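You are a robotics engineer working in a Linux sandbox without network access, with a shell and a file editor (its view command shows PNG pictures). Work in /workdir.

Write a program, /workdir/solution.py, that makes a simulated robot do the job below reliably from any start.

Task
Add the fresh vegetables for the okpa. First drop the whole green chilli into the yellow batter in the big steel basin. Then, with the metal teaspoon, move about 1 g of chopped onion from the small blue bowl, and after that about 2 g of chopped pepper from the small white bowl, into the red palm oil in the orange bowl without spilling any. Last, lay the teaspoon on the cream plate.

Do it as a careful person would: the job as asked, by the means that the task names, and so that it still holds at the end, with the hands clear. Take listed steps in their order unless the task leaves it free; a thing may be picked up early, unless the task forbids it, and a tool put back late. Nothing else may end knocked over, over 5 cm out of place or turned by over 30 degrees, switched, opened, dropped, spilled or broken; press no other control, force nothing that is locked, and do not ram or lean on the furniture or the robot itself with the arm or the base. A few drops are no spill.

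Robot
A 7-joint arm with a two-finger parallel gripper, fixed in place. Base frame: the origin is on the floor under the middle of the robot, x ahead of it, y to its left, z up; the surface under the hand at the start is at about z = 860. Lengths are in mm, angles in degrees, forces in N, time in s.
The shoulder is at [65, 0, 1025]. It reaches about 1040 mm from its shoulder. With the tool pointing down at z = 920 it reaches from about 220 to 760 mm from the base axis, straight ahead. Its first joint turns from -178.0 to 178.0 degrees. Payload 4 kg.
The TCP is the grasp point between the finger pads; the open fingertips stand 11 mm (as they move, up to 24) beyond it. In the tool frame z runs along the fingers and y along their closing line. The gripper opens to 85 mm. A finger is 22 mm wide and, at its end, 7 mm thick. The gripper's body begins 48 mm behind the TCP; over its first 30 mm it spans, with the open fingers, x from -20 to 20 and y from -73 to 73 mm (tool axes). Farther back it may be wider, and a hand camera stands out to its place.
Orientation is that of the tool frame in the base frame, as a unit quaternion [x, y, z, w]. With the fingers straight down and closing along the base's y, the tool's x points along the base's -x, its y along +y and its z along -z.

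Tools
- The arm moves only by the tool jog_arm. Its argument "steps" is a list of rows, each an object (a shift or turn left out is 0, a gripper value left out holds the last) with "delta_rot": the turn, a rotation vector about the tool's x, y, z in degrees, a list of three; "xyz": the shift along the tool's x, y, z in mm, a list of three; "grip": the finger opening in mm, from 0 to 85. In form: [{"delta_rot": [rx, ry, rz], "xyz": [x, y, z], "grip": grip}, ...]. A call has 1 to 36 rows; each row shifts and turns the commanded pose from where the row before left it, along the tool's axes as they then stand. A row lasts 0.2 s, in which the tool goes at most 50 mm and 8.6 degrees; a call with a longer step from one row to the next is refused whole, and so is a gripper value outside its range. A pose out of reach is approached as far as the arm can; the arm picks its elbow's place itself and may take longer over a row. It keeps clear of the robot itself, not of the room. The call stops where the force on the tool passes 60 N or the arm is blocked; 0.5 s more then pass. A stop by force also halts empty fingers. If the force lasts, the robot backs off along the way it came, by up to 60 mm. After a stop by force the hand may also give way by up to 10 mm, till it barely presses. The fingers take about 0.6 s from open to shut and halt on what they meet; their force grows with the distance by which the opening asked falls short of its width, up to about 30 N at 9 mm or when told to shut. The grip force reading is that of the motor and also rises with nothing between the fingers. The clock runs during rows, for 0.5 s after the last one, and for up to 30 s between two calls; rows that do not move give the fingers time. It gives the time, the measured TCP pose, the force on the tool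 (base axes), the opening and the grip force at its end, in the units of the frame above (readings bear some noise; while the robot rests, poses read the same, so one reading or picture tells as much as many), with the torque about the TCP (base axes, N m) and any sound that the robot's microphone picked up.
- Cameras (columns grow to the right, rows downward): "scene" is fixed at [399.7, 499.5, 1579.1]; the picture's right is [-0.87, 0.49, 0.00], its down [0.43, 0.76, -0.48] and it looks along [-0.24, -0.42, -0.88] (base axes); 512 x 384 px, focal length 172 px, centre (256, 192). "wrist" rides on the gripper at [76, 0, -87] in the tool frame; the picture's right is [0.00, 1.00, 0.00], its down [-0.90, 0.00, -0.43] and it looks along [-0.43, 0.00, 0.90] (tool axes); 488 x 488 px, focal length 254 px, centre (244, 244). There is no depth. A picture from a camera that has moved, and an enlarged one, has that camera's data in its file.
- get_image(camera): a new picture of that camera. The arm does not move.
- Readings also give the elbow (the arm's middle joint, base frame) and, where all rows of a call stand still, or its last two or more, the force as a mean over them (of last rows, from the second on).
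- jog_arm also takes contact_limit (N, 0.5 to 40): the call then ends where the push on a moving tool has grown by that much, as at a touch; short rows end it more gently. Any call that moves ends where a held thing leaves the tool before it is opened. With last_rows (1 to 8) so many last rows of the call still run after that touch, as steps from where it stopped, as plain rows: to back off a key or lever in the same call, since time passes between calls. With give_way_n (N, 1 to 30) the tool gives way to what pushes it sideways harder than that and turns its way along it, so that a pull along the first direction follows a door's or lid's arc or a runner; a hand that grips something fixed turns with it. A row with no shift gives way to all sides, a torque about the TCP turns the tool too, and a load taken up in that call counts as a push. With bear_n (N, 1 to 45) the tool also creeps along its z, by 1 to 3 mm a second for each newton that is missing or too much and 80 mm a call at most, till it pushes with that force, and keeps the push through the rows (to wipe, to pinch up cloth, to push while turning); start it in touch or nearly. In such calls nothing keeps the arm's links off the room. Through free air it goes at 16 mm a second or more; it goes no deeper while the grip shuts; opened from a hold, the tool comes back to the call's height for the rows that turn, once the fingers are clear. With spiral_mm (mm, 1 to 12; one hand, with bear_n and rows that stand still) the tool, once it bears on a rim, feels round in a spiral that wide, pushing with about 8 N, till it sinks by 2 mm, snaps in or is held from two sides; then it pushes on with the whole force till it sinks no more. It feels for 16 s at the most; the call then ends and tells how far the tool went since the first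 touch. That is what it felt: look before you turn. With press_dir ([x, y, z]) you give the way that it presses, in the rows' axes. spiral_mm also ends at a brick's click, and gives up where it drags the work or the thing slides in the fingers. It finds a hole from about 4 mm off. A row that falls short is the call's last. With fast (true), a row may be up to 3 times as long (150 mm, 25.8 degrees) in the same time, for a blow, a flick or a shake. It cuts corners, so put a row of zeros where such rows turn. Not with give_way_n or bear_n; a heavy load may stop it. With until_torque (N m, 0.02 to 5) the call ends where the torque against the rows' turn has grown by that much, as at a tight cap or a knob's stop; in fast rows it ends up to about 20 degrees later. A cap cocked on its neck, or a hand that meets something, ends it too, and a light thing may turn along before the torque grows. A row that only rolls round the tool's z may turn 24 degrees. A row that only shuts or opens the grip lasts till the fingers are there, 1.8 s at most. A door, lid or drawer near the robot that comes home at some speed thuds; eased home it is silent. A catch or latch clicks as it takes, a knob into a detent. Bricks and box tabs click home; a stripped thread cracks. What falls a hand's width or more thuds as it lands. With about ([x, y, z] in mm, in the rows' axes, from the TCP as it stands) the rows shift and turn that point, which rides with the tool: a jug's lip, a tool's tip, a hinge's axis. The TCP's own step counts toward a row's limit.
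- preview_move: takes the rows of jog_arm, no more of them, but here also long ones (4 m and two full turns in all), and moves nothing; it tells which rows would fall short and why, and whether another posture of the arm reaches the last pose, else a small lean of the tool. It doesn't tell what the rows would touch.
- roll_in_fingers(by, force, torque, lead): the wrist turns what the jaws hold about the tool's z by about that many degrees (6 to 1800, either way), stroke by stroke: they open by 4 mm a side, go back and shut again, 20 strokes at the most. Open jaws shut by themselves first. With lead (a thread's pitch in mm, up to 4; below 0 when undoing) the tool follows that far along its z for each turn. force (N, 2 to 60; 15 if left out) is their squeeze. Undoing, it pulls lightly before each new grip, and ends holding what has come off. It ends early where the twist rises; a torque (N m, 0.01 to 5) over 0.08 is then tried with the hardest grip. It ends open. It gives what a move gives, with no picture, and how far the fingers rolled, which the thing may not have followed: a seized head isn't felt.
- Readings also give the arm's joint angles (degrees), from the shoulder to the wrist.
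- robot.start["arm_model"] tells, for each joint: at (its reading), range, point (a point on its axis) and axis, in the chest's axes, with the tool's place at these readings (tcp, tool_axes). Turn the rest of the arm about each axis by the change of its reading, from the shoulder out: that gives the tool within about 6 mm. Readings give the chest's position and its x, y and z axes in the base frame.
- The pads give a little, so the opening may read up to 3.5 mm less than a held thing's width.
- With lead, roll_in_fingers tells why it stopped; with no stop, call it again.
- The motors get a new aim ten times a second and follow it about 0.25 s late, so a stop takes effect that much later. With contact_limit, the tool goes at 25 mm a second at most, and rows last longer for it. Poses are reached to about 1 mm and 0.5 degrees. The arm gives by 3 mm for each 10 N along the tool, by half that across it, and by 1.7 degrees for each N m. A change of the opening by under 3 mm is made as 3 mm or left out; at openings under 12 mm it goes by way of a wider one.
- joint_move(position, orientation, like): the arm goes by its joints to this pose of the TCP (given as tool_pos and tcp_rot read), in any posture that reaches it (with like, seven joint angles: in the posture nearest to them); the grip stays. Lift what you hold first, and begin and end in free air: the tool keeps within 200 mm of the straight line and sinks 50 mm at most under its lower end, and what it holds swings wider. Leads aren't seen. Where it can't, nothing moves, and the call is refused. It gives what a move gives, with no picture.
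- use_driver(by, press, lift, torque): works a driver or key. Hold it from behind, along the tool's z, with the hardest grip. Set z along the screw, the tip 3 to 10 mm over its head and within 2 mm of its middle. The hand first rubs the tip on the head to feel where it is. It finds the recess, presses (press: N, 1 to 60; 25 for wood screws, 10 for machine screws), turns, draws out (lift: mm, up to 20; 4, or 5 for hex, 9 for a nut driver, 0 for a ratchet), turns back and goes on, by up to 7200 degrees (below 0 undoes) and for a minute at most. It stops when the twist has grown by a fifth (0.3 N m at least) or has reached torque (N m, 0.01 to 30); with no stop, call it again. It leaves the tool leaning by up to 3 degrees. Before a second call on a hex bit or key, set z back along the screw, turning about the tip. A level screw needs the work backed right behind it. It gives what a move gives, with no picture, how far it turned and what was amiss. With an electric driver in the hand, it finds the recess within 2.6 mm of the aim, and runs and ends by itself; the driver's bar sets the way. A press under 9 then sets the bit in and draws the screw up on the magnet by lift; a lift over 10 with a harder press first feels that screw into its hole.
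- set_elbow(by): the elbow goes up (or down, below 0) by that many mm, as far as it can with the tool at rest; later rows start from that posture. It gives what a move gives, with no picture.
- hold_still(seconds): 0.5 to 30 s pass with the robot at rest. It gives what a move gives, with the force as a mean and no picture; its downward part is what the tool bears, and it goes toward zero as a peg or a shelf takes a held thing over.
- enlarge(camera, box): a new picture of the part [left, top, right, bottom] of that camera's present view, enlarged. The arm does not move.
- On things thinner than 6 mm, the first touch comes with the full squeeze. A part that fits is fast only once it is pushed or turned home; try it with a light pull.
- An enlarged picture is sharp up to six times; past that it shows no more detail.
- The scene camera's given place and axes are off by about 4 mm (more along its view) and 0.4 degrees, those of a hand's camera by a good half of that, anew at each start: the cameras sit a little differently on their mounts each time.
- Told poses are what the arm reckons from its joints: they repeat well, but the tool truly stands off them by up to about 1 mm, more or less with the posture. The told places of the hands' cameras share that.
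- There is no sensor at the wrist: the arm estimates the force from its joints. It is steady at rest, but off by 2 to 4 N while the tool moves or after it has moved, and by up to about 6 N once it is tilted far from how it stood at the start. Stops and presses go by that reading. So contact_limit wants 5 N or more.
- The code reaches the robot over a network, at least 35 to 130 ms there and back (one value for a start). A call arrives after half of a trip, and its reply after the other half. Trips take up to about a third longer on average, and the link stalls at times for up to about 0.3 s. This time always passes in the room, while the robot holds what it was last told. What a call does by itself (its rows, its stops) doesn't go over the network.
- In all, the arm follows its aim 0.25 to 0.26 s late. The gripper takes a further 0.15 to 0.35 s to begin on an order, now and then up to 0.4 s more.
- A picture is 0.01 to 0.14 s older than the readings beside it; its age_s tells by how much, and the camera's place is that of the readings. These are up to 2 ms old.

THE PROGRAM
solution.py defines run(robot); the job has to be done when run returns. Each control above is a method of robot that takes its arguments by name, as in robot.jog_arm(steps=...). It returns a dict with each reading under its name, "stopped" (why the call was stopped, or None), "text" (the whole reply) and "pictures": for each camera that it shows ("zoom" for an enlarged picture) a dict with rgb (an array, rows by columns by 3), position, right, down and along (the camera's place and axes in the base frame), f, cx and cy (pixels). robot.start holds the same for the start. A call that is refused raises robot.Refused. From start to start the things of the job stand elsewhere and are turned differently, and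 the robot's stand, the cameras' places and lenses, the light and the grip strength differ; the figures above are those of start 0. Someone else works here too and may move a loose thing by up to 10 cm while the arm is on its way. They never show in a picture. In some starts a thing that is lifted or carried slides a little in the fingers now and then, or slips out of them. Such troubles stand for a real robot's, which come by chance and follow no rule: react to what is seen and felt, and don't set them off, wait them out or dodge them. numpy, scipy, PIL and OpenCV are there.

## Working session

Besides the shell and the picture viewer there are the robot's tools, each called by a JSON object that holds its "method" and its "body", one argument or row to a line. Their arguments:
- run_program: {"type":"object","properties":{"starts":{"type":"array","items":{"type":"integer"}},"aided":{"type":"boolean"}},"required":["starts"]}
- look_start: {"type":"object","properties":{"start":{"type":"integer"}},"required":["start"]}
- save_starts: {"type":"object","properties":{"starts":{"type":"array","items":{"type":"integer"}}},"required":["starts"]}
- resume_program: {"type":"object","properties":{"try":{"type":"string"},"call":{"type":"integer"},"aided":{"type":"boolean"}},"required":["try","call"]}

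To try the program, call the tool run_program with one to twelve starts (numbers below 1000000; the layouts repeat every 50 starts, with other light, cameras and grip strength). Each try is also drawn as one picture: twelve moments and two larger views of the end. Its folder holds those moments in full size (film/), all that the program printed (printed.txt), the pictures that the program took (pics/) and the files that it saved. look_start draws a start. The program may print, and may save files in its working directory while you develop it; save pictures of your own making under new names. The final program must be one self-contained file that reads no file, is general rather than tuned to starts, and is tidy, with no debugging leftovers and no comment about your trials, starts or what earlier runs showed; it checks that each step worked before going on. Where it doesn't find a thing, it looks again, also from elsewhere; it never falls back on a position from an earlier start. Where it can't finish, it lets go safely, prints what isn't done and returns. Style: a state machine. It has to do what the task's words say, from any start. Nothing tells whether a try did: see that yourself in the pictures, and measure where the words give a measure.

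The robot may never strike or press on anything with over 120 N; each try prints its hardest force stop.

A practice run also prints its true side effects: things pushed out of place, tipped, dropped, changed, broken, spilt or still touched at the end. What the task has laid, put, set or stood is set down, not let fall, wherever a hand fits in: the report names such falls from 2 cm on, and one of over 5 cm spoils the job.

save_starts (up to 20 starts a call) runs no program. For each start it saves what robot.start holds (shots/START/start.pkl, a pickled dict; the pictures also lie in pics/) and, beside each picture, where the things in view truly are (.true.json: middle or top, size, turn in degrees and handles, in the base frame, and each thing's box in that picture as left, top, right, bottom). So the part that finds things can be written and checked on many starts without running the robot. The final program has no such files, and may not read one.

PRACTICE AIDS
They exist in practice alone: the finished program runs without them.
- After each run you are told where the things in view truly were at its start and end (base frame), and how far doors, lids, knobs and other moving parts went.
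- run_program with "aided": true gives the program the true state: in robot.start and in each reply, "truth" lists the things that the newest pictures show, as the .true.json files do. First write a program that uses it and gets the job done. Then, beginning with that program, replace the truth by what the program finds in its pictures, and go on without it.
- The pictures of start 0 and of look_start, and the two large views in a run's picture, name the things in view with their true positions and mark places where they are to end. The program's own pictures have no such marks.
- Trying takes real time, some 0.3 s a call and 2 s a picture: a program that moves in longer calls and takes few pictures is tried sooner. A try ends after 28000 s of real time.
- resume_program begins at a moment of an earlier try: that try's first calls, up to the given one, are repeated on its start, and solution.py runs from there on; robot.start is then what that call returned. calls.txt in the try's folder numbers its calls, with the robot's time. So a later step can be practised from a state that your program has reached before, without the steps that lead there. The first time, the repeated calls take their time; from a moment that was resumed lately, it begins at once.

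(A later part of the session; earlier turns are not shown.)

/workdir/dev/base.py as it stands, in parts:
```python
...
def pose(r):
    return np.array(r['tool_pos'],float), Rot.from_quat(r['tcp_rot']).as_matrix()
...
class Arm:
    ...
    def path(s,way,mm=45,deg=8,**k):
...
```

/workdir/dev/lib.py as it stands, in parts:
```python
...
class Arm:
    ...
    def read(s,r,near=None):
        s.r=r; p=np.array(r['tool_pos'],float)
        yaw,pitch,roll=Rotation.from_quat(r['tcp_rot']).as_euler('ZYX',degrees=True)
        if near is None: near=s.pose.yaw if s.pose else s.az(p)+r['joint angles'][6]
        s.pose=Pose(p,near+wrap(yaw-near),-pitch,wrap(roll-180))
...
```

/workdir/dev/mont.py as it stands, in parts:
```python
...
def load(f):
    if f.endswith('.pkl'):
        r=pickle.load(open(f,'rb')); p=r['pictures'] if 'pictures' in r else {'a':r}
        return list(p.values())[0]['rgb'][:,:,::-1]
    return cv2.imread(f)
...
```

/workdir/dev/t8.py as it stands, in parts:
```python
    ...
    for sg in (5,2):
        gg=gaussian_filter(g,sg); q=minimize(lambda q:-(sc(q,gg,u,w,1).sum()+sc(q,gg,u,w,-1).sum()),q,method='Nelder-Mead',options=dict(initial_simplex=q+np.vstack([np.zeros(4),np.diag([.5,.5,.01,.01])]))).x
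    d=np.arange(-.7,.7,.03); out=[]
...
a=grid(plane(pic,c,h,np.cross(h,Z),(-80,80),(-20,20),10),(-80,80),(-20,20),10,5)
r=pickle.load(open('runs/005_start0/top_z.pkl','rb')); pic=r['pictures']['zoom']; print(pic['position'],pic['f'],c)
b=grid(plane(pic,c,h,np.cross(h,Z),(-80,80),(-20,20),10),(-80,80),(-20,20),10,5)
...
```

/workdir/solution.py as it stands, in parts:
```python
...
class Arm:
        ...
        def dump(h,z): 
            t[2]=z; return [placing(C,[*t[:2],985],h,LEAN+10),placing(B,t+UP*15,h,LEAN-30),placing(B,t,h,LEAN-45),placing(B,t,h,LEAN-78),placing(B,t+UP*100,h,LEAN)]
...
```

View /workdir/dev/m.png

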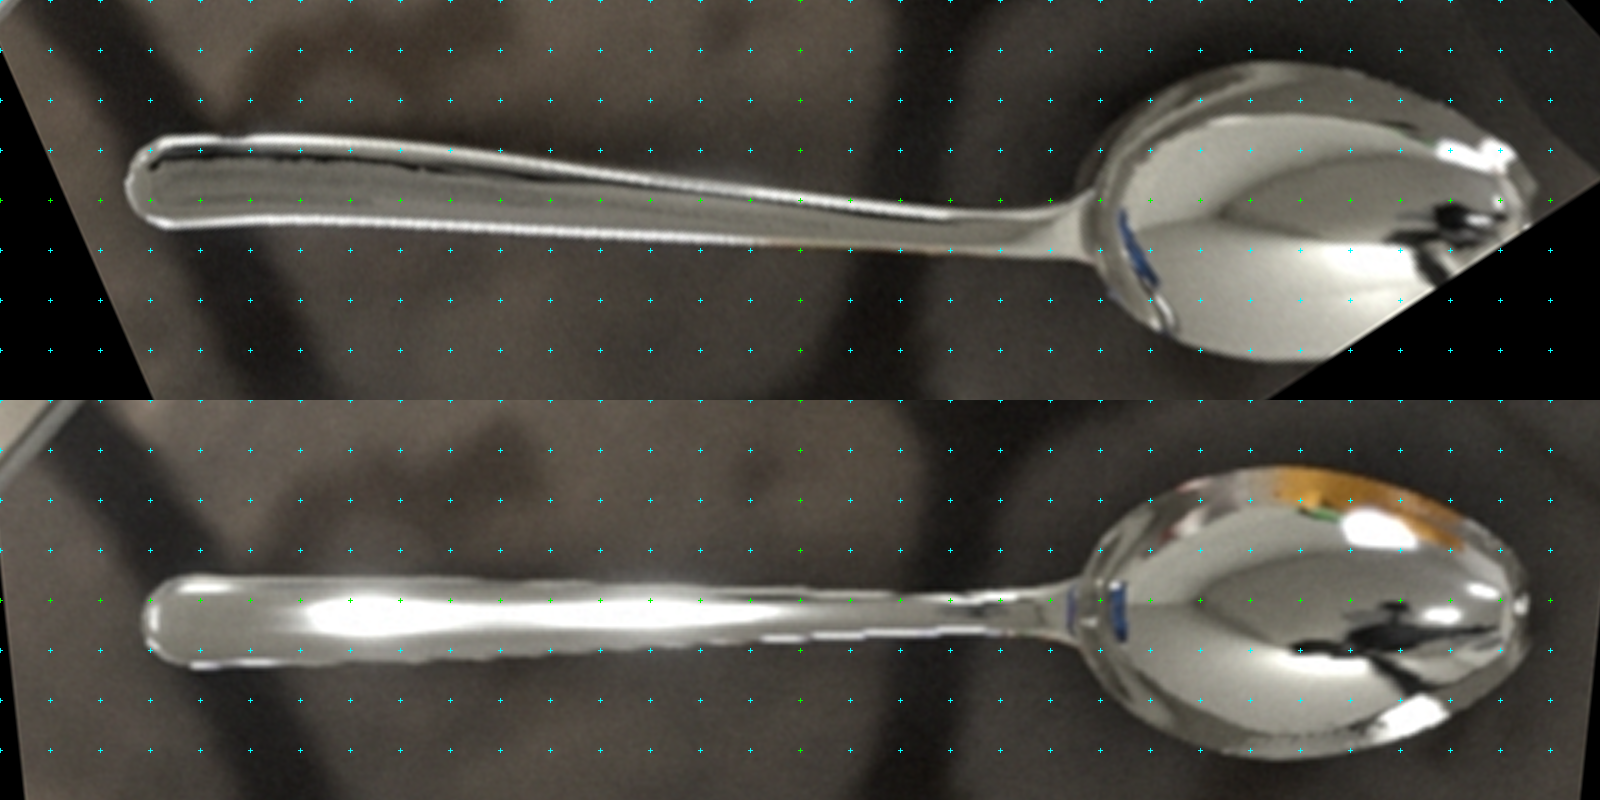

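```bash
mkdir -p /workdir/src; cd /workdir; cat > src/a_geometry.py <<'E'
import base64
from collections import namedtuple

import cv2
import numpy as np
from scipy.optimize import minimize
from scipy.spatial.transform import Rotation

TABLE = 860.0
UP = np.array([0.0, 0.0, 1.0])
TCP = np.zeros(3)


# ---------------------------------------------------------------- geometry

def heading(yaw):
    """Level unit vector(s) at a yaw in degrees."""
    yaw = np.radians(yaw)
    return np.stack([np.cos(yaw), np.sin(yaw), np.zeros_like(yaw)], -1)


def bearing(vector):
    return np.degrees(np.arctan2(vector[..., 1], vector[..., 0]))


def wrap(angle):
    return (angle + 180) % 360 - 180


def ramp(x, low, high):
    return np.clip((x - low) / (high - low), 0, 1)


def above(place, height):
    """The point that lies height over the table at a place."""
    return np.array([place[0], place[1], TABLE + height])


def apart(a, b):
    return np.hypot(a[..., 0] - b[..., 0], a[..., 1] - b[..., 1])


def circle(radius, height, count):
    return radius * heading(np.arange(count) * 360 / count) + height * UP


def lattice(*axes):
    """Every combination of the values on the axes, one a row."""
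    return np.stack(np.meshgrid(*axes, indexing="ij"), -1).reshape(-1, len(axes)).astype(float)


def turn(yaw, pitch=0.0, roll=0.0):
    angles = np.stack(np.broadcast_arrays(yaw, pitch, roll), -1)
    return Rotation.from_euler("ZYX", angles, degrees=True).as_matrix()


class Pose(namedtuple("Pose", "p yaw lean roll")):
    """A tool pose. The camera's side faces yaw, and lean tips the fingers that way."""

    @property
    def axes(self):
        return turn(self.yaw, -self.lean, 180 + self.roll)

    def point(self, local):
        return self.p + self.axes @ local

    def raised(self, by):
        return self._replace(p=self.p + by * UP)


def placing(local, world, yaw, lean=0.0, roll=0.0):
    """The pose that brings a point of the tool's frame to a point of the room."""
    return Pose(world - Pose(TCP, yaw, lean, roll).point(local), yaw, lean, roll)


def sweep(start, poses, pivot, mm, deg):
    """Places and axes of the tool in steps along the poses, the pivot going straight."""
    marks = [np.r_[pose.point(pivot), pose[1:]] for pose in (start, *poses)]
    steps = []
    for a, b in zip(marks, marks[1:]):
        shift, angle = np.linalg.norm((b - a)[:3]), np.linalg.norm((b - a)[3:])
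        travel = shift + np.radians(angle) * np.linalg.norm(pivot)
        count = int(max(shift / mm, angle / deg, travel / 48)) + 1
        steps.append(np.linspace(a, b, count + 1)[1:])
    steps = np.vstack(steps)
    axes = turn(steps[:, 3], -steps[:, 4], 180 + steps[:, 5])
    return steps[:, :3] - axes @ pivot, axes
E
cat > src/b_things.py <<'E'


# ---------------------------------------------------------------- the things

Tint = namedtuple("Tint", "hue spread saturation")
YELLOW, ORANGE, RED = Tint(47, 12, 0.5), Tint(38, 13, 0.45), Tint(2, 20, 0.4)
BLUE, PURPLE, GREEN = Tint(212, 22, 0.35), Tint(305, 45, 0.13), Tint(105, 35, 0.35)
PALE = None

# wall: radius and height of the inner wall from floor to rim; fill: those of the contents.
Dish = namedtuple("Dish", "name wall wall_tint fill fill_tint")
SMALL_WALL = ((30, 3.5), (39.5, 10), (44, 16), (50.5, 30), (57, 49))
BASIN = Dish("steel basin", ((105, 3), (138, 92), (150, 100)), YELLOW, (110, 45), YELLOW)
BLUE_BOWL = Dish("blue bowl", SMALL_WALL, BLUE, (38, 15), PURPLE)
WHITE_BOWL = Dish("white bowl", SMALL_WALL, PALE, (38, 15), RED)
OIL_BOWL = Dish("orange bowl", ((28, 3), (62, 28), (93, 67)), ORANGE, (40, 15), RED)
PLATE = Dish("cream plate", ((55, 3.5), (75, 22), (100, 38)), PALE, (55, 4), PALE)
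DISHES = (BASIN, BLUE_BOWL, WHITE_BOWL, OIL_BOWL, PLATE)

CHILLI_HEIGHT = 7.0

# The teaspoon at rest: place along it, half width and height of its edge.
SPOON_EDGE = np.array([
    (-70, 0, 1.5), (-69, 2.6, 1.5), (-67.5, 3.9, 1.5), (-65, 4.6, 1.5), (-50, 4.4, 2.5),
    (-30, 3.85, 5.5), (-10, 3.1, 9), (10, 2.25, 12.5), (16, 2.1, 13.2), (21, 2.6, 13),
    (24, 3.7, 12.5), (26, 7, 12.2), (28, 9, 12), (31, 11, 11.6), (34, 12.3, 11.2),
    (38, 13.5, 10.7), (42, 14.2, 10.2), (46, 14.2, 9.6), (50, 13.6, 9.1), (54, 12.7, 8.6),
    (58, 11.2, 8.1), (62, 9.1, 7.5), (65, 7.1, 7.2), (68, 4.5, 6.8), (69.4, 3.2, 6.6),
    (69.8, 0, 6.5)])
SPOON_TIP = np.array([69.8, 0, 6.5])
SPOON_HOLLOW = np.array([47.0, 0, 9])


def spoon_outline(step, start=-70):
    """Points round the spoon's edge from start to its tip, and the edge's way at each."""
    length = np.r_[0, np.cumsum(np.linalg.norm(np.diff(SPOON_EDGE, axis=0), axis=1))]
    at = np.arange(step / 3, length[-1], step)
    here, ahead = (np.stack([np.interp(at + d, length, column) for column in SPOON_EDGE.T], -1)
                   for d in (0, 0.5))
    here, way = here[here[:, 0] >= start], (ahead - here)[here[:, 0] >= start]
    return np.vstack([here, here * (1, -1, 1)]), np.vstack([way, way * (1, -1, 1)])
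E
cat > src/c_vision.py <<'E'


# ---------------------------------------------------------------- seeing

class View:
    """A picture with its camera's geometry. The hand hides the foot of a wrist picture."""

    def __init__(self, picture, wrist=False, shift=0.0):
        self.rgb = np.ascontiguousarray(picture["rgb"])
        self.eye = np.array(picture["position"], float) + shift
        self.axes = np.array([picture[key] for key in ("right", "down", "along")], float)
        self.f = picture["f"]
        self.centre = np.array([picture["cx"], picture["cy"]])
        self.size = np.array(self.rgb.shape[1::-1], float)
        if wrist:
            self.size[1] = min(self.size[1], self.centre[1] + 0.1 * self.f)
        smooth = cv2.GaussianBlur(self.rgb.astype(np.float32), (0, 0), 0.7)
        self.hsv = cv2.cvtColor(smooth, cv2.COLOR_RGB2HSV)
        self.tensors = {}

    def pixels(self, points):
        local = (points - self.eye) @ self.axes.T
        return self.centre + self.f * local[..., :2] / np.maximum(local[..., 2:], 1e-3)

    def sees(self, points):
        pixels = self.pixels(points)
        return np.all((pixels > 1) & (pixels < self.size - 1), -1)

    def scale(self, point):
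        """Pixels to the mm at a point."""
        return self.f / np.linalg.norm(point - self.eye)

    def sample(self, image, points):
        grid = (self.pixels(points) - 0.5).astype(np.float32)
        return np.concatenate([cv2.remap(image, grid[i:i + 30000], None, cv2.INTER_LINEAR)
                               for i in range(0, len(grid), 30000)])

    def tinted(self, tint):
        hue, saturation, value = np.moveaxis(self.hsv, -1, 0)
        return (ramp(abs(wrap(hue - tint.hue)), 1.3 * tint.spread, 0.7 * tint.spread)
                * ramp(saturation, tint.saturation - 0.07, tint.saturation + 0.07)
                * ramp(value, 15, 35))

    def edges(self, points, ways, blur):
        """How well an edge runs through each point along its way, from -1 to 1."""
        blur = max(0.7, round(blur, 1))
        if blur not in self.tensors:
            image = cv2.GaussianBlur(np.sqrt(self.rgb.astype(np.float32) + 6), (0, 0), 0.8)
            image = image - cv2.GaussianBlur(image, (0, 0), 4) * 0.5
            gx, gy = (cv2.Sobel(image, -1, *order) / 8 for order in ((1, 0), (0, 1)))
            xx, yy, xy = (gx * gx).mean(-1), (gy * gy).mean(-1), (gx * gy).mean(-1)
            tensor = np.dstack([yy - xx, -2 * xy]) / (xx + yy + 0.003)[..., None]
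            tensor *= ((xx + yy) / (xx + yy + 0.03))[..., None] ** 0.5
            self.tensors[blur] = cv2.GaussianBlur(tensor, (0, 0), blur)
        way = self.pixels(points + ways) - self.pixels(points)
        dx, dy = way[..., 0], way[..., 1]
        tensor = self.sample(self.tensors[blur], points)
        return ((tensor[..., 0] * (dx * dx - dy * dy) + tensor[..., 1] * 2 * dx * dy)
                / (dx * dx + dy * dy + 1e-9))


def climb(score, start, steps):
    """The nearby parameters at which score, which takes them in rows, is highest."""
    simplex = start + np.vstack([0 * np.array(steps), np.diag(steps)])
    best = minimize(lambda q: -score(q[None])[0], start, method="Nelder-Mead",
                    options=dict(initial_simplex=simplex, xatol=0.03, fatol=1e-4))
    return best.x, -best.fun


def dish_likeness(view, dish, places):
    """How much the colours at each place look like the dish, and how much of it is in view."""
    (rim, top), (fill, level) = dish.wall[-1], dish.fill
    radii, heights = np.array(dish.wall).T
    side = 0.86 * rim
    rings = (circle(side, np.interp(side, radii, heights), 16),
             np.vstack([circle(0.75 * fill, level, 10), circle(0.35 * fill, level, 4)]),
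             circle(rim + 12, top, 16))
    rings = [places[:, None] + ring for ring in rings]
    seen = [view.sees(ring) for ring in rings]
    value = np.ascontiguousarray(view.hsv[..., 2])
    ground = np.where(seen[2], view.sample(value, rings[2]), np.inf)
    ground = np.sort(ground, 1)[np.arange(len(places)), seen[2].sum(1) // 3][:, None]

    def share(tint, k):
        if tint is PALE:
            dull = ramp(view.hsv[..., 1], 0.42, 0.3)
            match = ramp(view.sample(value, rings[k]) / (ground + 3), 1.25, 1.8) \
                * view.sample(dull, rings[k])
        else:
            match = view.sample(view.tinted(tint), rings[k])
        return (match * seen[k]).sum(1) / np.maximum(seen[k].sum(1), 1)

    likeness = (share(dish.wall_tint, 0) * np.sqrt(share(dish.fill_tint, 1))
                * (1 - share(dish.wall_tint, 2)))
    return likeness, np.min([part.mean(1) for part in seen], 0)


def dish_places(views, dish, places, count=1):
    """The places that look most like the dish in all the views together, with their scores."""
    total, weight = np.zeros(len(places)), np.full(len(places), 0.1)
    for view in views:
        near = view.sees(places + 20 * UP)
        if near.any():
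            likeness, seen = dish_likeness(view, dish, places[near])
            total[near] += likeness * seen ** 2
            weight[near] += seen ** 2
    score, found = total / weight, []
    for _ in range(count):
        best = np.argmax(score)
        found.append((places[best], score[best]))
        score = np.where(apart(places, places[best]) < 100, 0, score)
    return found


def fit_rim(view, dish, place):
    """The dish's place from the edge of its rim, and how well that edge shows."""
    rim, top = dish.wall[-1]
    spokes = circle(1, 0, 120)
    ways = np.cross(UP, spokes)

    def score(q, blur):
        points = (place + top * UP + (q * (1, 1, 0))[:, None]
                  + (rim + np.clip(q[:, 2], -4, 4))[:, None, None] * spokes)
        return view.edges(points, ways, blur * view.scale(place)).mean(1)

    span = np.arange(-18, 19, 1.5)
    tries = lattice(span, span, (-1.5, 1))
    q = tries[np.argmax(score(tries, 1.0))]
    q, quality = climb(lambda q: score(q, 0.5), q, (1, 1, 1))
    return place + q * (1, 1, 0), quality
E
cat > dev/load.py <<'E'
import glob,pickle,json,time,sys
for _f in sorted(glob.glob('/workdir/src/[a-z]_*.py')): exec(compile(open(_f).read(),_f,'exec'))
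def truth(i):
    T={}
    for c in ('scene','wrist'):
        for t in json.load(open(f'/workdir/shots/{i}/pics/000_{c}.true.json'))['things']: T[t['name']]=t
    return T
def start(i): return pickle.load(open(f'/workdir/shots/{i}/start.pkl','rb'))
E
cat > dev/p1.py <<'E'
exec(open('/workdir/dev/load.py').read())
g=np.arange(-1050,1051,12.); P=lattice(g,g,[TABLE]); r=apart(P,np.array([60,0])); P=P[(r>150)&(r<1050)]
for i in range(35):
    v=View(start(i)['pictures']['scene']); T=truth(i); o='%2d'%i; t=time.time()
    for d in DISHES:
        (p,s),(p2,s2)=dish_places([v],d,P,2); q,e=fit_rim(v,d,p); c=np.array(T[d.name]['centre'])
        o+=' | %.2f %.2f e%3d %3d %.2f'%(s,s2,apart(p,c),apart(q,c),e)
    print(o,'%.1f'%(time.time()-t))
E
python dev/p1.py
```

```text
 0 | 0.82 0.28 e  9  11 0.66 | 0.90 0.01 e  5   5 0.80 | 0.64 0.10 e  8   4 0.88 | 0.81 0.10 e 12   6 0.92 | 0.82 0.47 e  9   6 0.91 0.8
 1 | 0.62 0.32 e 44  11 0.89 | 0.52 0.00 e 14   8 0.78 | 0.45 0.19 e 14   9 0.78 | 0.71 0.16 e 15   8 0.88 | 0.81 0.51 e 17   8 0.94 0.4
 2 | 0.91 0.28 e  3   7 0.94 | 0.81 0.01 e 10   3 0.84 | 0.76 0.09 e  7   6 0.90 | 0.84 0.10 e 13   8 0.91 | 0.90 0.52 e 13  12 0.94 0.5
 3 | 0.27 0.22 e 69  10 0.53 | 0.24 0.00 e 25   1 0.73 | 0.39 0.11 e 33   5 0.82 | 0.60 0.13 e 14   1 0.84 | 0.75 0.53 e 12   8 0.94 0.4
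 4 | 0.89 0.26 e  7   9 0.92 | 0.87 0.01 e 15  11 0.84 | 0.70 0.03 e 10  10 0.89 | 0.89 0.09 e 15  11 0.92 | 0.66 0.58 e 27  14 0.91 0.7
 5 | 0.91 0.26 e  5   3 0.92 | 0.85 0.00 e  8   6 0.85 | 0.71 0.03 e  4   3 0.89 | 0.90 0.08 e  4   5 0.90 | 0.70 0.52 e  5   4 0.92 0.5
 6 | 0.89 0.29 e 19   3 0.93 | 0.91 0.00 e  3   4 0.87 | 0.69 0.03 e  2   2 0.89 | 0.84 0.08 e  2   2 0.91 | 0.80 0.54 e  8   3 0.93 0.6
 7 | 0.86 0.27 e 10   3 0.93 | 0.79 0.00 e 10   5 0.84 | 0.71 0.05 e  4   2 0.88 | 0.66 0.07 e 11   5 0.90 | 0.87 0.49 e  1   5 0.93 0.8
 8 | 0.80 0.26 e 15  10 0.90 | 0.87 0.00 e  7   5 0.79 | 0.54 0.10 e  7   6 0.88 | 0.63 0.08 e 15   7 0.91 | 0.47 0.45 e391 404 0.29 0.3
 9 | 0.87 0.27 e 17   2 0.92 | 0.79 0.00 e  6   2 0.86 | 0.51 0.13 e 10   2 0.89 | 0.76 0.01 e  3   3 0.92 | 0.85 0.52 e 10   3 0.91 0.5
10 | 0.91 0.27 e 10   4 0.90 | 0.87 0.00 e  6   3 0.86 | 0.67 0.08 e  7   3 0.85 | 0.90 0.13 e  3   3 0.92 | 0.63 0.52 e 11   6 0.92 0.5
11 | 0.87 0.28 e  6   5 0.77 | 0.87 0.00 e  2   6 0.72 | 0.70 0.04 e  4   1 0.84 | 0.90 0.03 e  3   5 0.90 | 0.79 0.56 e 12  13 0.91 0.8
12 | 0.90 0.28 e 23   4 0.92 | 0.67 0.00 e  7   4 0.76 | 0.75 0.16 e  8   1 0.87 | 0.72 0.10 e  3   1 0.92 | 0.82 0.51 e  1   4 0.92 0.5
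13 | 0.66 0.30 e 37  10 0.92 | 0.52 0.00 e 12  12 0.75 | 0.46 0.19 e 10  14 0.85 | 0.43 0.14 e  4  19 0.84 | 0.89 0.50 e 19  25 0.93 0.5
14 | 0.80 0.25 e 12   2 0.71 | 0.89 0.00 e  7   5 0.88 | 0.70 0.06 e  5   3 0.88 | 0.88 0.06 e  3   3 0.93 | 0.61 0.51 e 11   5 0.93 0.6
15 | 0.82 0.29 e 13   8 0.92 | 0.86 0.00 e  7   4 0.89 | 0.65 0.10 e  5   7 0.89 | 0.67 0.04 e 13  13 0.86 | 0.80 0.49 e 16  13 0.79 0.4
16 | 0.91 0.28 e  7   4 0.89 | 0.82 0.00 e  5   3 0.81 | 0.74 0.10 e  6   3 0.80 | 0.89 0.05 e  3   5 0.88 | 0.80 0.57 e 12   4 0.91 0.5
17 | 0.83 0.27 e  7  12 0.69 | 0.82 0.00 e  2   3 0.79 | 0.81 0.12 e  6   0 0.83 | 0.83 0.07 e  3   5 0.93 | 0.81 0.56 e 11   2 0.95 0.8
18 | 0.42 0.25 e 65  17 0.83 | 0.40 0.00 e  5  15 0.75 | 0.44 0.12 e 21  11 0.75 | 0.53 0.10 e 11  11 0.83 | 0.85 0.54 e  4   7 0.94 0.4
19 | 0.43 0.26 e101   4 0.76 | 0.04 0.01 e 30   8 0.70 | 0.23 0.12 e 49  42 0.29 | 0.54 0.09 e 29   1 0.79 | 0.81 0.52 e  6   1 0.94 0.4
20 | 0.91 0.25 e  8   4 0.91 | 0.89 0.00 e  6   4 0.83 | 0.81 0.10 e  7   5 0.89 | 0.91 0.10 e  3   5 0.91 | 0.68 0.55 e 11   7 0.94 0.4
21 | 0.57 0.30 e 10  19 0.85 | 0.54 0.02 e 12  14 0.75 | 0.52 0.16 e  4  15 0.80 | 0.45 0.10 e 22  18 0.79 | 0.91 0.52 e 13  15 0.91 0.6
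22 | 0.91 0.28 e  5   5 0.92 | 0.88 0.00 e  5   2 0.81 | 0.70 0.06 e 13   4 0.88 | 0.82 0.08 e  8   4 0.94 | 0.66 0.53 e 22   6 0.92 0.6
23 | 0.91 0.25 e  3   4 0.92 | 0.82 0.00 e  9   2 0.85 | 0.68 0.11 e  6   3 0.84 | 0.91 0.08 e  3   5 0.90 | 0.74 0.56 e  5   8 0.92 0.5
24 | 0.89 0.27 e 18   0 0.91 | 0.80 0.00 e  8   3 0.85 | 0.64 0.10 e  8   2 0.89 | 0.88 0.05 e  3   5 0.92 | 0.61 0.50 e  2   7 0.89 0.4
25 | 0.85 0.26 e  7   6 0.70 | 0.84 0.00 e 11  10 0.82 | 0.56 0.10 e 13   8 0.84 | 0.91 0.04 e 13   8 0.90 | 0.65 0.59 e 15  11 0.89 0.8
26 | 0.74 0.29 e 28   5 0.94 | 0.65 0.01 e  6   7 0.82 | 0.55 0.12 e 20   4 0.86 | 0.55 0.12 e 30   6 0.88 | 0.82 0.51 e  5  10 0.92 0.5
27 | 0.84 0.27 e  6   5 0.67 | 0.73 0.01 e  5   5 0.85 | 0.75 0.16 e  9   7 0.86 | 0.76 0.11 e 15   8 0.93 | 0.80 0.40 e  3  13 0.93 0.9
28 | 0.77 0.29 e 18   2 0.94 | 0.87 0.00 e  3   0 0.80 | 0.71 0.12 e  2   1 0.85 | 0.69 0.08 e  3   2 0.88 | 0.60 0.46 e  8   2 0.78 0.4
29 | 0.91 0.28 e 13   4 0.91 | 0.64 0.00 e  7   5 0.83 | 0.59 0.10 e  9   3 0.85 | 0.72 0.10 e  3   1 0.93 | 0.82 0.50 e  8   3 0.93 0.4
30 | 0.64 0.28 e 40  11 0.88 | 0.54 0.00 e  3  10 0.72 | 0.52 0.16 e  4   8 0.76 | 0.75 0.14 e  6   7 0.87 | 0.91 0.54 e 10   5 0.92 0.7
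31 | 0.82 0.29 e 28   7 0.93 | 0.64 0.01 e 10   3 0.82 | 0.56 0.16 e 15   3 0.86 | 0.54 0.07 e  4   5 0.89 | 0.70 0.51 e 17   4 0.92 0.4
32 | 0.91 0.29 e  9   4 0.94 | 0.83 0.00 e  4   4 0.84 | 0.66 0.16 e  3   4 0.89 | 0.74 0.07 e  3   6 0.89 | 0.70 0.51 e  2  12 0.95 0.5
33 | 0.81 0.27 e  7   9 0.65 | 0.85 0.00 e 14  10 0.78 | 0.82 0.05 e 14  10 0.91 | 0.86 0.02 e 10  12 0.93 | 0.80 0.47 e 19  17 0.94 0.7
34 | 0.91 0.27 e  8  12 0.89 | 0.86 0.01 e  5   2 0.85 | 0.66 0.11 e  3   7 0.82 | 0.77 0.04 e  3   6 0.88 | 0.82 0.50 e 15   8 0.93 0.5
```

```bash
cd /workdir; cat > src/f_arm.py <<'E'


# ---------------------------------------------------------------- the arm

class Trouble(Exception):
    """A step did not go as it should."""


CAMERA = np.array([76.0, 0, -87])
FINGERTIP = np.array([0.0, 0, 24])
UPPER_ARM, FOREARM, WRIST_TO_TCP = 420.8, 314.4, 309.4

# Balls (x, y, z, radius in the tool's frame) that cover fingers, gripper, camera and wrist.
HAND = np.array(
    [(x, y, 17, 7) for x in (-5, 5) for y in (-6, 6)]
    + [(0, side * y, z, r) for side in (-1, 1)
       for y, z, r in ((8, 0, 13), (18, -22, 18), (35, -50, 22), (42, -75, 24))]
    + [(0, 0, -70, 30), (0, 0, -110, 45), (-52, 0, -105, 22), (82, 0, -100, 25),
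       (55, 0, -125, 15), (65, 28, -165, 25), (65, -28, -165, 25), (0, 0, -170, 48),
       (0, 0, -240, 48), (0, 0, -310, 55)], float)


class Arm:
    """Moves the tool through poses and takes pictures. Yaw is kept unwrapped, like joint 7."""

    def __init__(self, robot):
        self.robot = robot
        start = robot.start
        self.shoulder = np.array(start["arm_model"]["point"][0]) * (1, 1, 0) \
            + start["chest position"]
        self.lens = start["pictures"]["wrist"]
        self.camera_error = np.zeros(3)
        self.read(start, self.azimuth(np.array(start["tool_pos"])) + start["joint angles"][6])
        self.lens_axes = View(self.lens).axes @ self.pose.axes
        self.lens_place = (View(self.lens).eye - self.pose.p) @ self.pose.axes

    def read(self, reply, yaw_near):
        yaw, pitch, roll = Rotation.from_quat(reply["tcp_rot"]).as_euler("ZYX", degrees=True)
        self.pose = Pose(np.array(reply["tool_pos"], float), yaw_near + wrap(yaw - yaw_near),
                         -pitch, wrap(roll - 180))
        self.width = reply["grip_width"]

    def azimuth(self, place):
        return bearing(place - self.shoulder)

    def radius(self, place):
        return apart(place, self.shoulder)

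    def yaw_at(self, place, yaw):
        """The yaw unwrapped so that joint 7 can give it at a place."""
        return self.azimuth(place) + wrap(yaw - self.azimuth(place))

    def move(self, *poses, pivot=TCP, mm=40, deg=8, **limits):
        places, axes = sweep(self.pose, poses, pivot, mm, deg)
        places, axes = np.vstack([self.pose.p, places]), np.vstack([[self.pose.axes], axes])
        shifts = np.einsum("nji,nj->ni", axes[:-1], np.diff(places, axis=0))
        turns = Rotation.from_matrix(axes[:-1].transpose(0, 2, 1) @ axes[1:]).as_rotvec(True)
        yaws = np.unwrap(bearing(axes[:, :, 0]), period=360)
        yaws += self.pose.yaw - yaws[0]
        rows = [{"xyz": s.tolist(), "delta_rot": t.tolist()} for s, t in zip(shifts, turns)]
        for part in np.array_split(np.arange(len(rows)), -(-len(rows) // 36)):
            reply = self.robot.jog_arm(steps=[rows[i] for i in part], **limits)
            self.read(reply, (yaws[part[0]] + yaws[part[-1] + 1]) / 2)
            if reply["stopped"]:
                raise Trouble(reply["stopped"])
            if np.linalg.norm(self.pose.p - places[part[-1] + 1]) > 12:
                raise Trouble("the arm fell short of its aim")

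    def grip(self, opening):
        self.read(self.robot.jog_arm(steps=[{"grip": opening}] * 2), self.pose.yaw)

    def way_to(self, goal, start=None):
        """Poses that lead to the goal on an arc round the shoulder."""
        start = start or self.pose
        a, b = (np.r_[self.azimuth(pose.p), self.radius(pose.p), pose.p[2], pose[1:]]
                for pose in (start, goal))
        marks = np.linspace(a, b, int(abs(b[0] - a[0]) / 15) + 2)[1:]
        return [Pose(self.shoulder * (1, 1, 0) + radius * heading(azimuth) + z * UP, *angles)
                for azimuth, radius, z, *angles in marks]

    def reach_margin(self, places, axes):
        """Roughly how many degrees the joints have to spare along a path."""
        wrist = places - WRIST_TO_TCP * axes[:, :, 2] - self.shoulder
        span = np.linalg.norm(wrist, axis=1, keepdims=True)
        out = wrist / span
        up = UP - out * out[:, 2:]
        up /= np.linalg.norm(up, axis=1, keepdims=True)
        foot = (span ** 2 + UPPER_ARM ** 2 - FOREARM ** 2) / (2 * span)
        forearm = wrist - out * foot - up * np.sqrt(np.maximum(UPPER_ARM ** 2 - foot ** 2, 0))
        elbow = (span[:, 0] ** 2 - UPPER_ARM ** 2 - FOREARM ** 2) / (2 * UPPER_ARM * FOREARM)
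        bend = (forearm * axes[:, :, 2]).sum(1) / np.linalg.norm(forearm, axis=1)
        elbow, bend = np.degrees(np.arccos(np.clip([elbow, bend], -1, 1)))
        return np.min([(730 - span[:, 0]) / 2, 145 - elbow, 117 - bend,
                       (apart(wrist, TCP) - 120) / 4])

    def look(self, at=None, half=40):
        """A wrist picture, enlarged to half mm round a point if one is given."""
        shift = self.pose.axes @ self.camera_error
        if at is None:
            return View(self.robot.get_image(camera="wrist")["pictures"]["wrist"], True, shift)
        local = self.lens_axes @ ((at - self.pose.p) @ self.pose.axes - self.lens_place)
        size = np.array(self.lens["rgb"].shape[1::-1])
        half = int(np.clip(half * self.lens["f"] / local[2], 42, size.min() // 2))
        middle = (self.lens["cx"], self.lens["cy"]) + self.lens["f"] * local[:2] / local[2]
        u, v = (int(x) for x in np.clip(middle, half, size - half))
        reply = self.robot.enlarge(camera="wrist", box=[u - half, v - half, u + half, v + half])
        return View(reply["pictures"]["zoom"], True, shift)

    def look_from_room(self):
        return View(self.robot.get_image(camera="scene")["pictures"]["scene"])
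E
cat > dev/hooks.py <<'E'


# ================= dev hooks
import pickle as _pk, time as _time
_LOG=open('log.txt','w')
def log(*a): print(*a,file=_LOG,flush=True)
class _Spy:
    def __init__(s,robot):
        s._r=robot; s.start=robot.start; s.Refused=robot.Refused; s.n=0; s.truth={}; s.last=robot.start; s.tag=''; s._t(robot.start)
    def _t(s,r):
        for t in r.get('truth') or []: s.truth[t['name']]=t
    def jog_arm(s,**k):
        r=s._r.jog_arm(**k); s.n+=1; s.last=r
        y,p,ro=Rotation.from_quat(r['tcp_rot']).as_euler('ZYX',degrees=True)
        log('  #%d t%.1f rows %d'%(s.n,r['t'],len(k['steps'])),np.round(r['tool_pos']).astype(int),'%d %d %d'%(y,-p,wrap(ro-180)),'F',r['contact_force'],'J',np.round(r['joint angles']).astype(int),'w',r['grip_width'],r['stopped'] or '',[x for x in r if 'reach' in x or 'sound' in x or 'heard' in x] or '')
        return r
    def _pic(s,r):
        s.n+=1; s._t(r); pic=dict(list(r['pictures'].values())[0]); pic.pop('rgb')
        _pk.dump(dict(pic=pic,truth=r.get('truth'),p=s.last['tool_pos'],q=s.last['tcp_rot'],tag=s.tag),open('v%03d.pkl'%s.n,'wb'))
        log('  #%d picture'%s.n,s.tag); return r
    def get_image(s,**k): return s._pic(s._r.get_image(**k))
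    def enlarge(s,**k): return s._pic(s._r.enlarge(**k))
    def __getattr__(s,n): return getattr(s._r,n)
E
cat > dev/e5.py <<'E'
def run(robot):
    robot=_Spy(robot); a=Arm(robot); sv=View(robot.start['pictures']['scene'])
    g=np.arange(-1050,1051,15.); P=lattice(g,g,[TABLE]); P=P[(a.radius(P)>150)&(a.radius(P)<1050)]
    F=[dish_places([sv],d,P)[0] for d in DISHES]; az0=np.median([a.azimuth(p) for p,s in F])
    rel=90*np.sign(a.pose.yaw-a.azimuth(a.pose.p)); A=az0+np.array([-50,-17,17,50])+np.sign(rel)*-3
    if abs(A[-1]-a.azimuth(a.pose.p))<abs(A[0]-a.azimuth(a.pose.p)): A=A[::-1]
    for az in A:
        goal=placing(CAMERA,above(a.shoulder+430*heading(az),490),az+rel,6)
        log('margin',a.reach_margin(*sweep(a.pose,a.way_to(goal),TCP,20,5)))
        a.move(*a.way_to(goal)); robot.tag='survey'; a.look()
    for n in ('chilli pepper','teaspoon'):
        t=robot.truth[n]; c=np.array(t['centre']); robot.tag=n
        if n=='teaspoon':
            yaw=a.yaw_at(c,t['yaw']); a.move(*a.way_to(placing(CAMERA,above(c,240),yaw,12))); a.look(); a.look(c,85)
            y2=yaw-90*np.sign(yaw-a.azimuth(c)); a.move(placing(CAMERA,above(c,240),y2,12),pivot=CAMERA); a.look(c,85)
        else:
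            r=min(a.radius(c),640); a.move(*a.way_to(placing(CAMERA,above(a.shoulder+r*heading(a.azimuth(c)),290),a.azimuth(c)+rel*.6,20))); a.look()
E
cat > dev/build.sh <<'E'
#!/bin/bash
cd /workdir; cat src/[a-z]_*.py "$@" > solution.py; python -c "compile(open('solution.py').read(),'s','exec')" && wc -l solution.py
E
chmod +x dev/build.sh; dev/build.sh dev/hooks.py dev/e5.py
```

```text
408 solution.py
```

{"method": "run_program", "body": {
  "starts": [1,3,8,13,17,18,19,21,24,26,27,30],
  "aided": true
}}

```text
start 1: the program crashed; ended at 3 s after 1 calls; force stops 0; side effects: none; picture: runs/019_start1/film.png
truly, at the start (base frame, mm): chilli pepper middle [442.0, 294.0, 866.0], turned 95.0 degrees; steel basin middle [805.0, -40.0, 910.0], turned 81.0 degrees; teaspoon middle [367.0, -66.0, 867.0], turned 118.0 degrees; blue bowl middle [544.0, 148.0, 884.0], turned -101.0 degrees; orange bowl middle [500.0, -240.0, 893.0], turned -90.0 degrees; white bowl middle [549.0, -32.0, 884.0], turned -93.0 degrees; cream plate middle [359.0, -467.0, 879.0], turned 0.0 degrees
truly, at the end (base frame, mm): chilli pepper middle [442.0, 294.0, 866.0], turned 95.0 degrees; steel basin middle [805.0, -40.0, 910.0], turned 81.0 degrees; teaspoon middle [367.0, -66.0, 867.0], turned 118.0 degrees; blue bowl middle [544.0, 148.0, 884.0], turned -101.0 degrees; orange bowl middle [500.0, -240.0, 893.0], turned -90.0 degrees; white bowl middle [549.0, -32.0, 884.0], turned -93.0 degrees; cream plate middle [359.0, -467.0, 879.0], turned 0.0 degrees; wooden stirring stick middle [380.0, 430.0, 866.0], turned -90.0 degrees
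Traceback (most recent call last):
  File "solution.py", line 401, in run
    a.move(*a.way_to(goal)); robot.tag='survey'; a.look()
    ~~~~~~^^^^^^^^^^^^^^^^^
  File "solution.py", line 325, in move
    raise Trouble("the arm fell short of its aim")
<run_path>.Trouble: the arm fell short of its aim

start 3: the program crashed; ended at 3 s after 1 calls; force stops 0; side effects: none; picture: runs/019_start3/film.png
truly, at the start (base frame, mm): chilli pepper middle [305.0, 367.0, 866.0], turned -62.0 degrees; steel basin middle [672.0, 491.0, 910.0], turned -45.0 degrees; teaspoon middle [515.0, 8.0, 867.0], turned -125.0 degrees; blue bowl middle [262.0, 533.0, 884.0], turned 135.0 degrees; orange bowl middle [594.0, 184.0, 893.0], turned -45.0 degrees; white bowl middle [421.0, 289.0, 884.0], turned 43.0 degrees; cream plate middle [677.0, -109.0, 879.0], turned 150.0 degrees
truly, at the end (base frame, mm): chilli pepper middle [305.0, 367.0, 866.0], turned -62.0 degrees; steel basin middle [672.0, 491.0, 910.0], turned -45.0 degrees; teaspoon middle [515.0, 8.0, 867.0], turned -125.0 degrees; blue bowl middle [262.0, 533.0, 884.0], turned 135.0 degrees; orange bowl middle [594.0, 184.0, 893.0], turned -45.0 degrees; white bowl middle [421.0, 289.0, 884.0], turned 43.0 degrees; cream plate middle [677.0, -109.0, 879.0], turned 150.0 degrees
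Traceback (most recent call last):
  File "solution.py", line 401, in run
    a.move(*a.way_to(goal)); robot.tag='survey'; a.look()
    ~~~~~~^^^^^^^^^^^^^^^^^
  File "solution.py", line 325, in move
    raise Trouble("the arm fell short of its aim")
<run_path>.Trouble: the arm fell short of its aim

start 8: the program crashed; ended at 4 s after 1 calls; force stops 0; side effects: none; picture: runs/019_start8/film.png
truly, at the start (base frame, mm): chilli pepper middle [162.0, 528.0, 866.0], turned 125.0 degrees; steel basin middle [579.0, 657.0, 910.0], turned -40.0 degrees; teaspoon middle [237.0, 288.0, 867.0], turned -43.0 degrees; blue bowl middle [283.0, 469.0, 884.0], turned -121.0 degrees; orange bowl middle [559.0, 219.0, 893.0], turned -45.0 degrees; white bowl middle [408.0, 322.0, 884.0], turned 149.0 degrees; cream plate middle [660.0, -36.0, 879.0], turned -141.0 degrees
truly, at the end (base frame, mm): chilli pepper middle [162.0, 528.0, 866.0], turned 125.0 degrees; steel basin middle [579.0, 657.0, 910.0], turned -40.0 degrees; teaspoon middle [237.0, 288.0, 867.0], turned -43.0 degrees; blue bowl middle [283.0, 469.0, 884.0], turned -121.0 degrees; orange bowl middle [559.0, 219.0, 893.0], turned -45.0 degrees; white bowl middle [408.0, 322.0, 884.0], turned 149.0 degrees; cream plate middle [660.0, -36.0, 879.0], turned -141.0 degrees
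Traceback (most recent call last):
  File "solution.py", line 401, in run
    a.move(*a.way_to(goal)); robot.tag='survey'; a.look()
    ~~~~~~^^^^^^^^^^^^^^^^^
  File "solution.py", line 325, in move
    raise Trouble("the arm fell short of its aim")
<run_path>.Trouble: the arm fell short of its aim

start 13: the program crashed; ended at 3 s after 3 calls; force stops 0; side effects: none; picture: runs/019_start13/film.png
truly, at the start (base frame, mm): chilli pepper middle [526.0, 239.0, 866.0], turned -165.0 degrees; steel basin middle [870.0, -20.0, 910.0], turned 167.0 degrees; teaspoon middle [291.0, -212.0, 867.0], turned 1.0 degrees; blue bowl middle [336.0, -5.0, 884.0], turned -80.0 degrees; orange bowl middle [500.0, -290.0, 893.0], turned -90.0 degrees; white bowl middle [512.0, -115.0, 884.0], turned 88.0 degrees; cream plate middle [384.0, -553.0, 879.0], turned -31.0 degrees
truly, at the end (base frame, mm): chilli pepper middle [526.0, 239.0, 866.0], turned -165.0 degrees; steel basin middle [870.0, -20.0, 910.0], turned 167.0 degrees; teaspoon middle [291.0, -212.0, 867.0], turned 1.0 degrees; blue bowl middle [336.0, -5.0, 884.0], turned -80.0 degrees; orange bowl middle [500.0, -290.0, 893.0], turned -90.0 degrees; white bowl middle [512.0, -115.0, 884.0], turned 88.0 degrees; cream plate middle [384.0, -553.0, 879.0], turned -31.0 degrees
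Traceback (most recent call last):
  File "solution.py", line 401, in run
    a.move(*a.way_to(goal)); robot.tag='survey'; a.look()
    ~~~~~~^^^^^^^^^^^^^^^^^
  File "solution.py", line 325, in move
    raise Trouble("the arm fell short of its aim")
<run_path>.Trouble: the arm fell short of its aim

start 17: the program crashed; ended at 5 s after 3 calls; force stops 0; side effects: none; picture: runs/019_start17/film.png
truly, at the start (base frame, mm): chilli pepper middle [533.0, -212.0, 866.0], turned -69.0 degrees; steel basin middle [707.0, -607.0, 910.0], turned -129.0 degrees; teaspoon middle [90.0, -433.0, 867.0], turned 121.0 degrees; blue bowl middle [260.0, -223.0, 884.0], turned 123.0 degrees; orange bowl middle [219.0, -559.0, 893.0], turned -135.0 degrees; white bowl middle [344.0, -396.0, 884.0], turned -136.0 degrees; cream plate middle [14.0, -622.0, 879.0], turned -135.0 degrees; wooden stirring stick middle [608.0, 0.0, 866.0], turned -135.0 degrees
truly, at the end (base frame, mm): chilli pepper middle [533.0, -212.0, 866.0], turned -69.0 degrees; steel basin middle [707.0, -607.0, 910.0], turned -129.0 degrees; teaspoon middle [90.0, -433.0, 867.0], turned 121.0 degrees; blue bowl middle [260.0, -223.0, 884.0], turned 123.0 degrees; orange bowl middle [219.0, -559.0, 893.0], turned -135.0 degrees; white bowl middle [344.0, -396.0, 884.0], turned -136.0 degrees; cream plate middle [14.0, -622.0, 879.0], turned -135.0 degrees; wooden stirring stick middle [608.0, 0.0, 866.0], turned -135.0 degrees
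Traceback (most recent call last):
  File "solution.py", line 401, in run
    a.move(*a.way_to(goal)); robot.tag='survey'; a.look()
    ~~~~~~^^^^^^^^^^^^^^^^^
  File "solution.py", line 325, in move
    raise Trouble("the arm fell short of its aim")
<run_path>.Trouble: the arm fell short of its aim

start 18: the program crashed; ended at 4 s after 3 calls; force stops 0; side effects: none; picture: runs/019_start18/film.png
truly, at the start (base frame, mm): chilli pepper middle [175.0, 712.0, 866.0], turned 30.0 degrees; steel basin middle [576.0, 673.0, 910.0], turned -82.0 degrees; teaspoon middle [389.0, 96.0, 867.0], turned 45.0 degrees; blue bowl middle [183.0, 346.0, 884.0], turned -39.0 degrees; orange bowl middle [523.0, 255.0, 893.0], turned -45.0 degrees; white bowl middle [267.0, 213.0, 884.0], turned 45.0 degrees; cream plate middle [590.0, -41.0, 879.0], turned 89.0 degrees; wooden stirring stick middle [-35.0, 643.0, 866.0], turned -45.0 degrees
truly, at the end (base frame, mm): chilli pepper middle [175.0, 712.0, 866.0], turned 30.0 degrees; steel basin middle [576.0, 673.0, 910.0], turned -82.0 degrees; teaspoon middle [389.0, 96.0, 867.0], turned 45.0 degrees; blue bowl middle [183.0, 346.0, 884.0], turned -39.0 degrees; orange bowl middle [523.0, 255.0, 893.0], turned -45.0 degrees; white bowl middle [267.0, 213.0, 884.0], turned 45.0 degrees; cream plate middle [590.0, -41.0, 879.0], turned 89.0 degrees
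Traceback (most recent call last):
  File "solution.py", line 401, in run
    a.move(*a.way_to(goal)); robot.tag='survey'; a.look()
    ~~~~~~^^^^^^^^^^^^^^^^^
  File "solution.py", line 325, in move
    raise Trouble("the arm fell short of its aim")
<run_path>.Trouble: the arm fell short of its aim

start 19: the program crashed; ended at 6 s after 3 calls; force stops 0; side effects: none; picture: runs/019_start19/film.png
truly, at the start (base frame, mm): chilli pepper middle [430.0, 533.0, 866.0], turned -62.0 degrees; steel basin middle [645.0, 630.0, 910.0], turned 125.0 degrees; teaspoon middle [266.0, 285.0, 867.0], turned -49.0 degrees; blue bowl middle [239.0, 564.0, 884.0], turned -108.0 degrees; orange bowl middle [559.0, 219.0, 893.0], turned -45.0 degrees; white bowl middle [378.0, 305.0, 884.0], turned 46.0 degrees; cream plate middle [648.0, -42.0, 879.0], turned 113.0 degrees
truly, at the end (base frame, mm): steel basin middle [645.0, 630.0, 910.0], turned 125.0 degrees; teaspoon middle [266.0, 285.0, 867.0], turned -49.0 degrees; blue bowl middle [239.0, 564.0, 884.0], turned -108.0 degrees; orange bowl middle [559.0, 219.0, 893.0], turned -45.0 degrees; white bowl middle [378.0, 305.0, 884.0], turned 46.0 degrees; cream plate middle [648.0, -42.0, 879.0], turned 113.0 degrees
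Traceback (most recent call last):
  File "solution.py", line 401, in run
    a.move(*a.way_to(goal)); robot.tag='survey'; a.look()
    ~~~~~~^^^^^^^^^^^^^^^^^
  File "solution.py", line 325, in move
    raise Trouble("the arm fell short of its aim")
<run_path>.Trouble: the arm fell short of its aim

start 21: the program crashed; ended at 3 s after 3 calls; force stops 0; side effects: none; picture: runs/019_start21/film.png
truly, at the start (base frame, mm): steel basin middle [836.0, -56.0, 910.0], turned -91.0 degrees; teaspoon middle [353.0, 42.0, 867.0], turned 82.0 degrees; blue bowl middle [486.0, 268.0, 884.0], turned 2.0 degrees; orange bowl middle [500.0, -240.0, 893.0], turned -90.0 degrees; white bowl middle [486.0, -50.0, 884.0], turned 98.0 degrees; cream plate middle [331.0, -488.0, 879.0], turned 81.0 degrees
truly, at the end (base frame, mm): chilli pepper middle [627.0, 102.0, 866.0], turned -144.0 degrees; steel basin middle [836.0, -56.0, 910.0], turned -91.0 degrees; teaspoon middle [353.0, 42.0, 867.0], turned 82.0 degrees; blue bowl middle [486.0, 268.0, 884.0], turned 2.0 degrees; orange bowl middle [500.0, -240.0, 893.0], turned -90.0 degrees; white bowl middle [486.0, -50.0, 884.0], turned 98.0 degrees; cream plate middle [331.0, -488.0, 879.0], turned 81.0 degrees
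Traceback (most recent call last):
  File "solution.py", line 401, in run
    a.move(*a.way_to(goal)); robot.tag='survey'; a.look()
    ~~~~~~^^^^^^^^^^^^^^^^^
  File "solution.py", line 325, in move
    raise Trouble("the arm fell short of its aim")
<run_path>.Trouble: the arm fell short of its aim

start 24: the program crashed; ended at 3 s after 1 calls; force stops 0; side effects: none; picture: runs/019_start24/film.png
truly, at the start (base frame, mm): chilli pepper middle [288.0, 504.0, 866.0], turned -72.0 degrees; steel basin middle [612.0, 685.0, 910.0], turned 139.0 degrees; teaspoon middle [447.0, 19.0, 867.0], turned -7.0 degrees; blue bowl middle [193.0, 299.0, 884.0], turned -113.0 degrees; orange bowl middle [559.0, 219.0, 893.0], turned -45.0 degrees; white bowl middle [431.0, 409.0, 884.0], turned 80.0 degrees; cream plate middle [607.0, -80.0, 879.0], turned -43.0 degrees
truly, at the end (base frame, mm): chilli pepper middle [288.0, 504.0, 866.0], turned -72.0 degrees; steel basin middle [612.0, 685.0, 910.0], turned 139.0 degrees; teaspoon middle [447.0, 19.0, 867.0], turned -7.0 degrees; blue bowl middle [193.0, 299.0, 884.0], turned -113.0 degrees; orange bowl middle [559.0, 219.0, 893.0], turned -45.0 degrees; white bowl middle [431.0, 409.0, 884.0], turned 80.0 degrees; cream plate middle [607.0, -80.0, 879.0], turned -43.0 degrees
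Traceback (most recent call last):
  File "solution.py", line 401, in run
    a.move(*a.way_to(goal)); robot.tag='survey'; a.look()
    ~~~~~~^^^^^^^^^^^^^^^^^
  File "solution.py", line 325, in move
    raise Trouble("the arm fell short of its aim")
<run_path>.Trouble: the arm fell short of its aim

start 26: the program crashed; ended at 4 s after 3 calls; force stops 0; side effects: none; picture: runs/019_start26/film.png
truly, at the start (base frame, mm): chilli pepper middle [466.0, 276.0, 866.0], turned 141.0 degrees; steel basin middle [811.0, 10.0, 910.0], turned -79.0 degrees; teaspoon middle [296.0, -68.0, 867.0], turned -137.0 degrees; blue bowl middle [354.0, 96.0, 884.0], turned -34.0 degrees; orange bowl middle [500.0, -240.0, 893.0], turned -90.0 degrees; white bowl middle [531.0, -52.0, 884.0], turned 80.0 degrees; cream plate middle [363.0, -494.0, 879.0], turned -177.0 degrees
truly, at the end (base frame, mm): chilli pepper middle [466.0, 276.0, 866.0], turned 141.0 degrees; steel basin middle [811.0, 10.0, 910.0], turned -79.0 degrees; teaspoon middle [296.0, -68.0, 867.0], turned -137.0 degrees; blue bowl middle [354.0, 96.0, 884.0], turned -34.0 degrees; orange bowl middle [500.0, -240.0, 893.0], turned -90.0 degrees; white bowl middle [531.0, -52.0, 884.0], turned 80.0 degrees; cream plate middle [363.0, -494.0, 879.0], turned -177.0 degrees
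Traceback (most recent call last):
  File "solution.py", line 401, in run
    a.move(*a.way_to(goal)); robot.tag='survey'; a.look()
    ~~~~~~^^^^^^^^^^^^^^^^^
  File "solution.py", line 325, in move
    raise Trouble("the arm fell short of its aim")
<run_path>.Trouble: the arm fell short of its aim

start 27: the program crashed; ended at 5 s after 3 calls; force stops 0; side effects: none; picture: runs/019_start27/film.png
truly, at the start (base frame, mm): chilli pepper middle [339.0, 712.0, 866.0], turned 126.0 degrees; steel basin middle [631.0, 624.0, 910.0], turned 48.0 degrees; teaspoon middle [258.0, 264.0, 867.0], turned 125.0 degrees; blue bowl middle [217.0, 593.0, 884.0], turned 33.0 degrees; orange bowl middle [523.0, 255.0, 893.0], turned -45.0 degrees; white bowl middle [394.0, 405.0, 884.0], turned -36.0 degrees; cream plate middle [585.0, -68.0, 879.0], turned 45.0 degrees; wooden stirring stick middle [-35.0, 643.0, 866.0], turned -45.0 degrees
truly, at the end (base frame, mm): chilli pepper middle [339.0, 712.0, 866.0], turned 126.0 degrees; steel basin middle [631.0, 624.0, 910.0], turned 48.0 degrees; teaspoon middle [258.0, 264.0, 867.0], turned 125.0 degrees; blue bowl middle [217.0, 593.0, 884.0], turned 33.0 degrees; orange bowl middle [523.0, 255.0, 893.0], turned -45.0 degrees; white bowl middle [394.0, 405.0, 884.0], turned -36.0 degrees; cream plate middle [585.0, -68.0, 879.0], turned 45.0 degrees
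Traceback (most recent call last):
  File "solution.py", line 401, in run
    a.move(*a.way_to(goal)); robot.tag='survey'; a.look()
    ~~~~~~^^^^^^^^^^^^^^^^^
  File "solution.py", line 325, in move
    raise Trouble("the arm fell short of its aim")
<run_path>.Trouble: the arm fell short of its aim

start 30: the program crashed; ended at 4 s after 3 calls; force stops 0; side effects: none; picture: runs/019_start30/film.png
truly, at the start (base frame, mm): chilli pepper middle [481.0, 248.0, 866.0], turned 166.0 degrees; steel basin middle [808.0, 28.0, 910.0], turned -73.0 degrees; teaspoon middle [327.0, -24.0, 867.0], turned 179.0 degrees; blue bowl middle [279.0, 66.0, 884.0], turned -92.0 degrees; orange bowl middle [450.0, -240.0, 893.0], turned -90.0 degrees; white bowl middle [495.0, -45.0, 884.0], turned 88.0 degrees; cream plate middle [296.0, -512.0, 879.0], turned 139.0 degrees; wooden stirring stick middle [330.0, 430.0, 866.0], turned -90.0 degrees; small green bowl middle [650.0, 310.0, 878.0], turned -90.0 degrees; okpa tin middle [510.0, 520.0, 891.0], turned -90.0 degrees
truly, at the end (base frame, mm): chilli pepper middle [481.0, 248.0, 866.0], turned 166.0 degrees; steel basin middle [808.0, 28.0, 910.0], turned -73.0 degrees; teaspoon middle [327.0, -24.0, 867.0], turned 179.0 degrees; blue bowl middle [279.0, 66.0, 884.0], turned -92.0 degrees; orange bowl middle [450.0, -240.0, 893.0], turned -90.0 degrees; white bowl middle [495.0, -45.0, 884.0], turned 88.0 degrees; cream plate middle [296.0, -512.0, 879.0], turned 139.0 degrees
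Traceback (most recent call last):
  File "solution.py", line 401, in run
    a.move(*a.way_to(goal)); robot.tag='survey'; a.look()
    ~~~~~~^^^^^^^^^^^^^^^^^
  File "solution.py", line 325, in move
    raise Trouble("the arm fell short of its aim")
<run_path>.Trouble: the arm fell short of its aim
```

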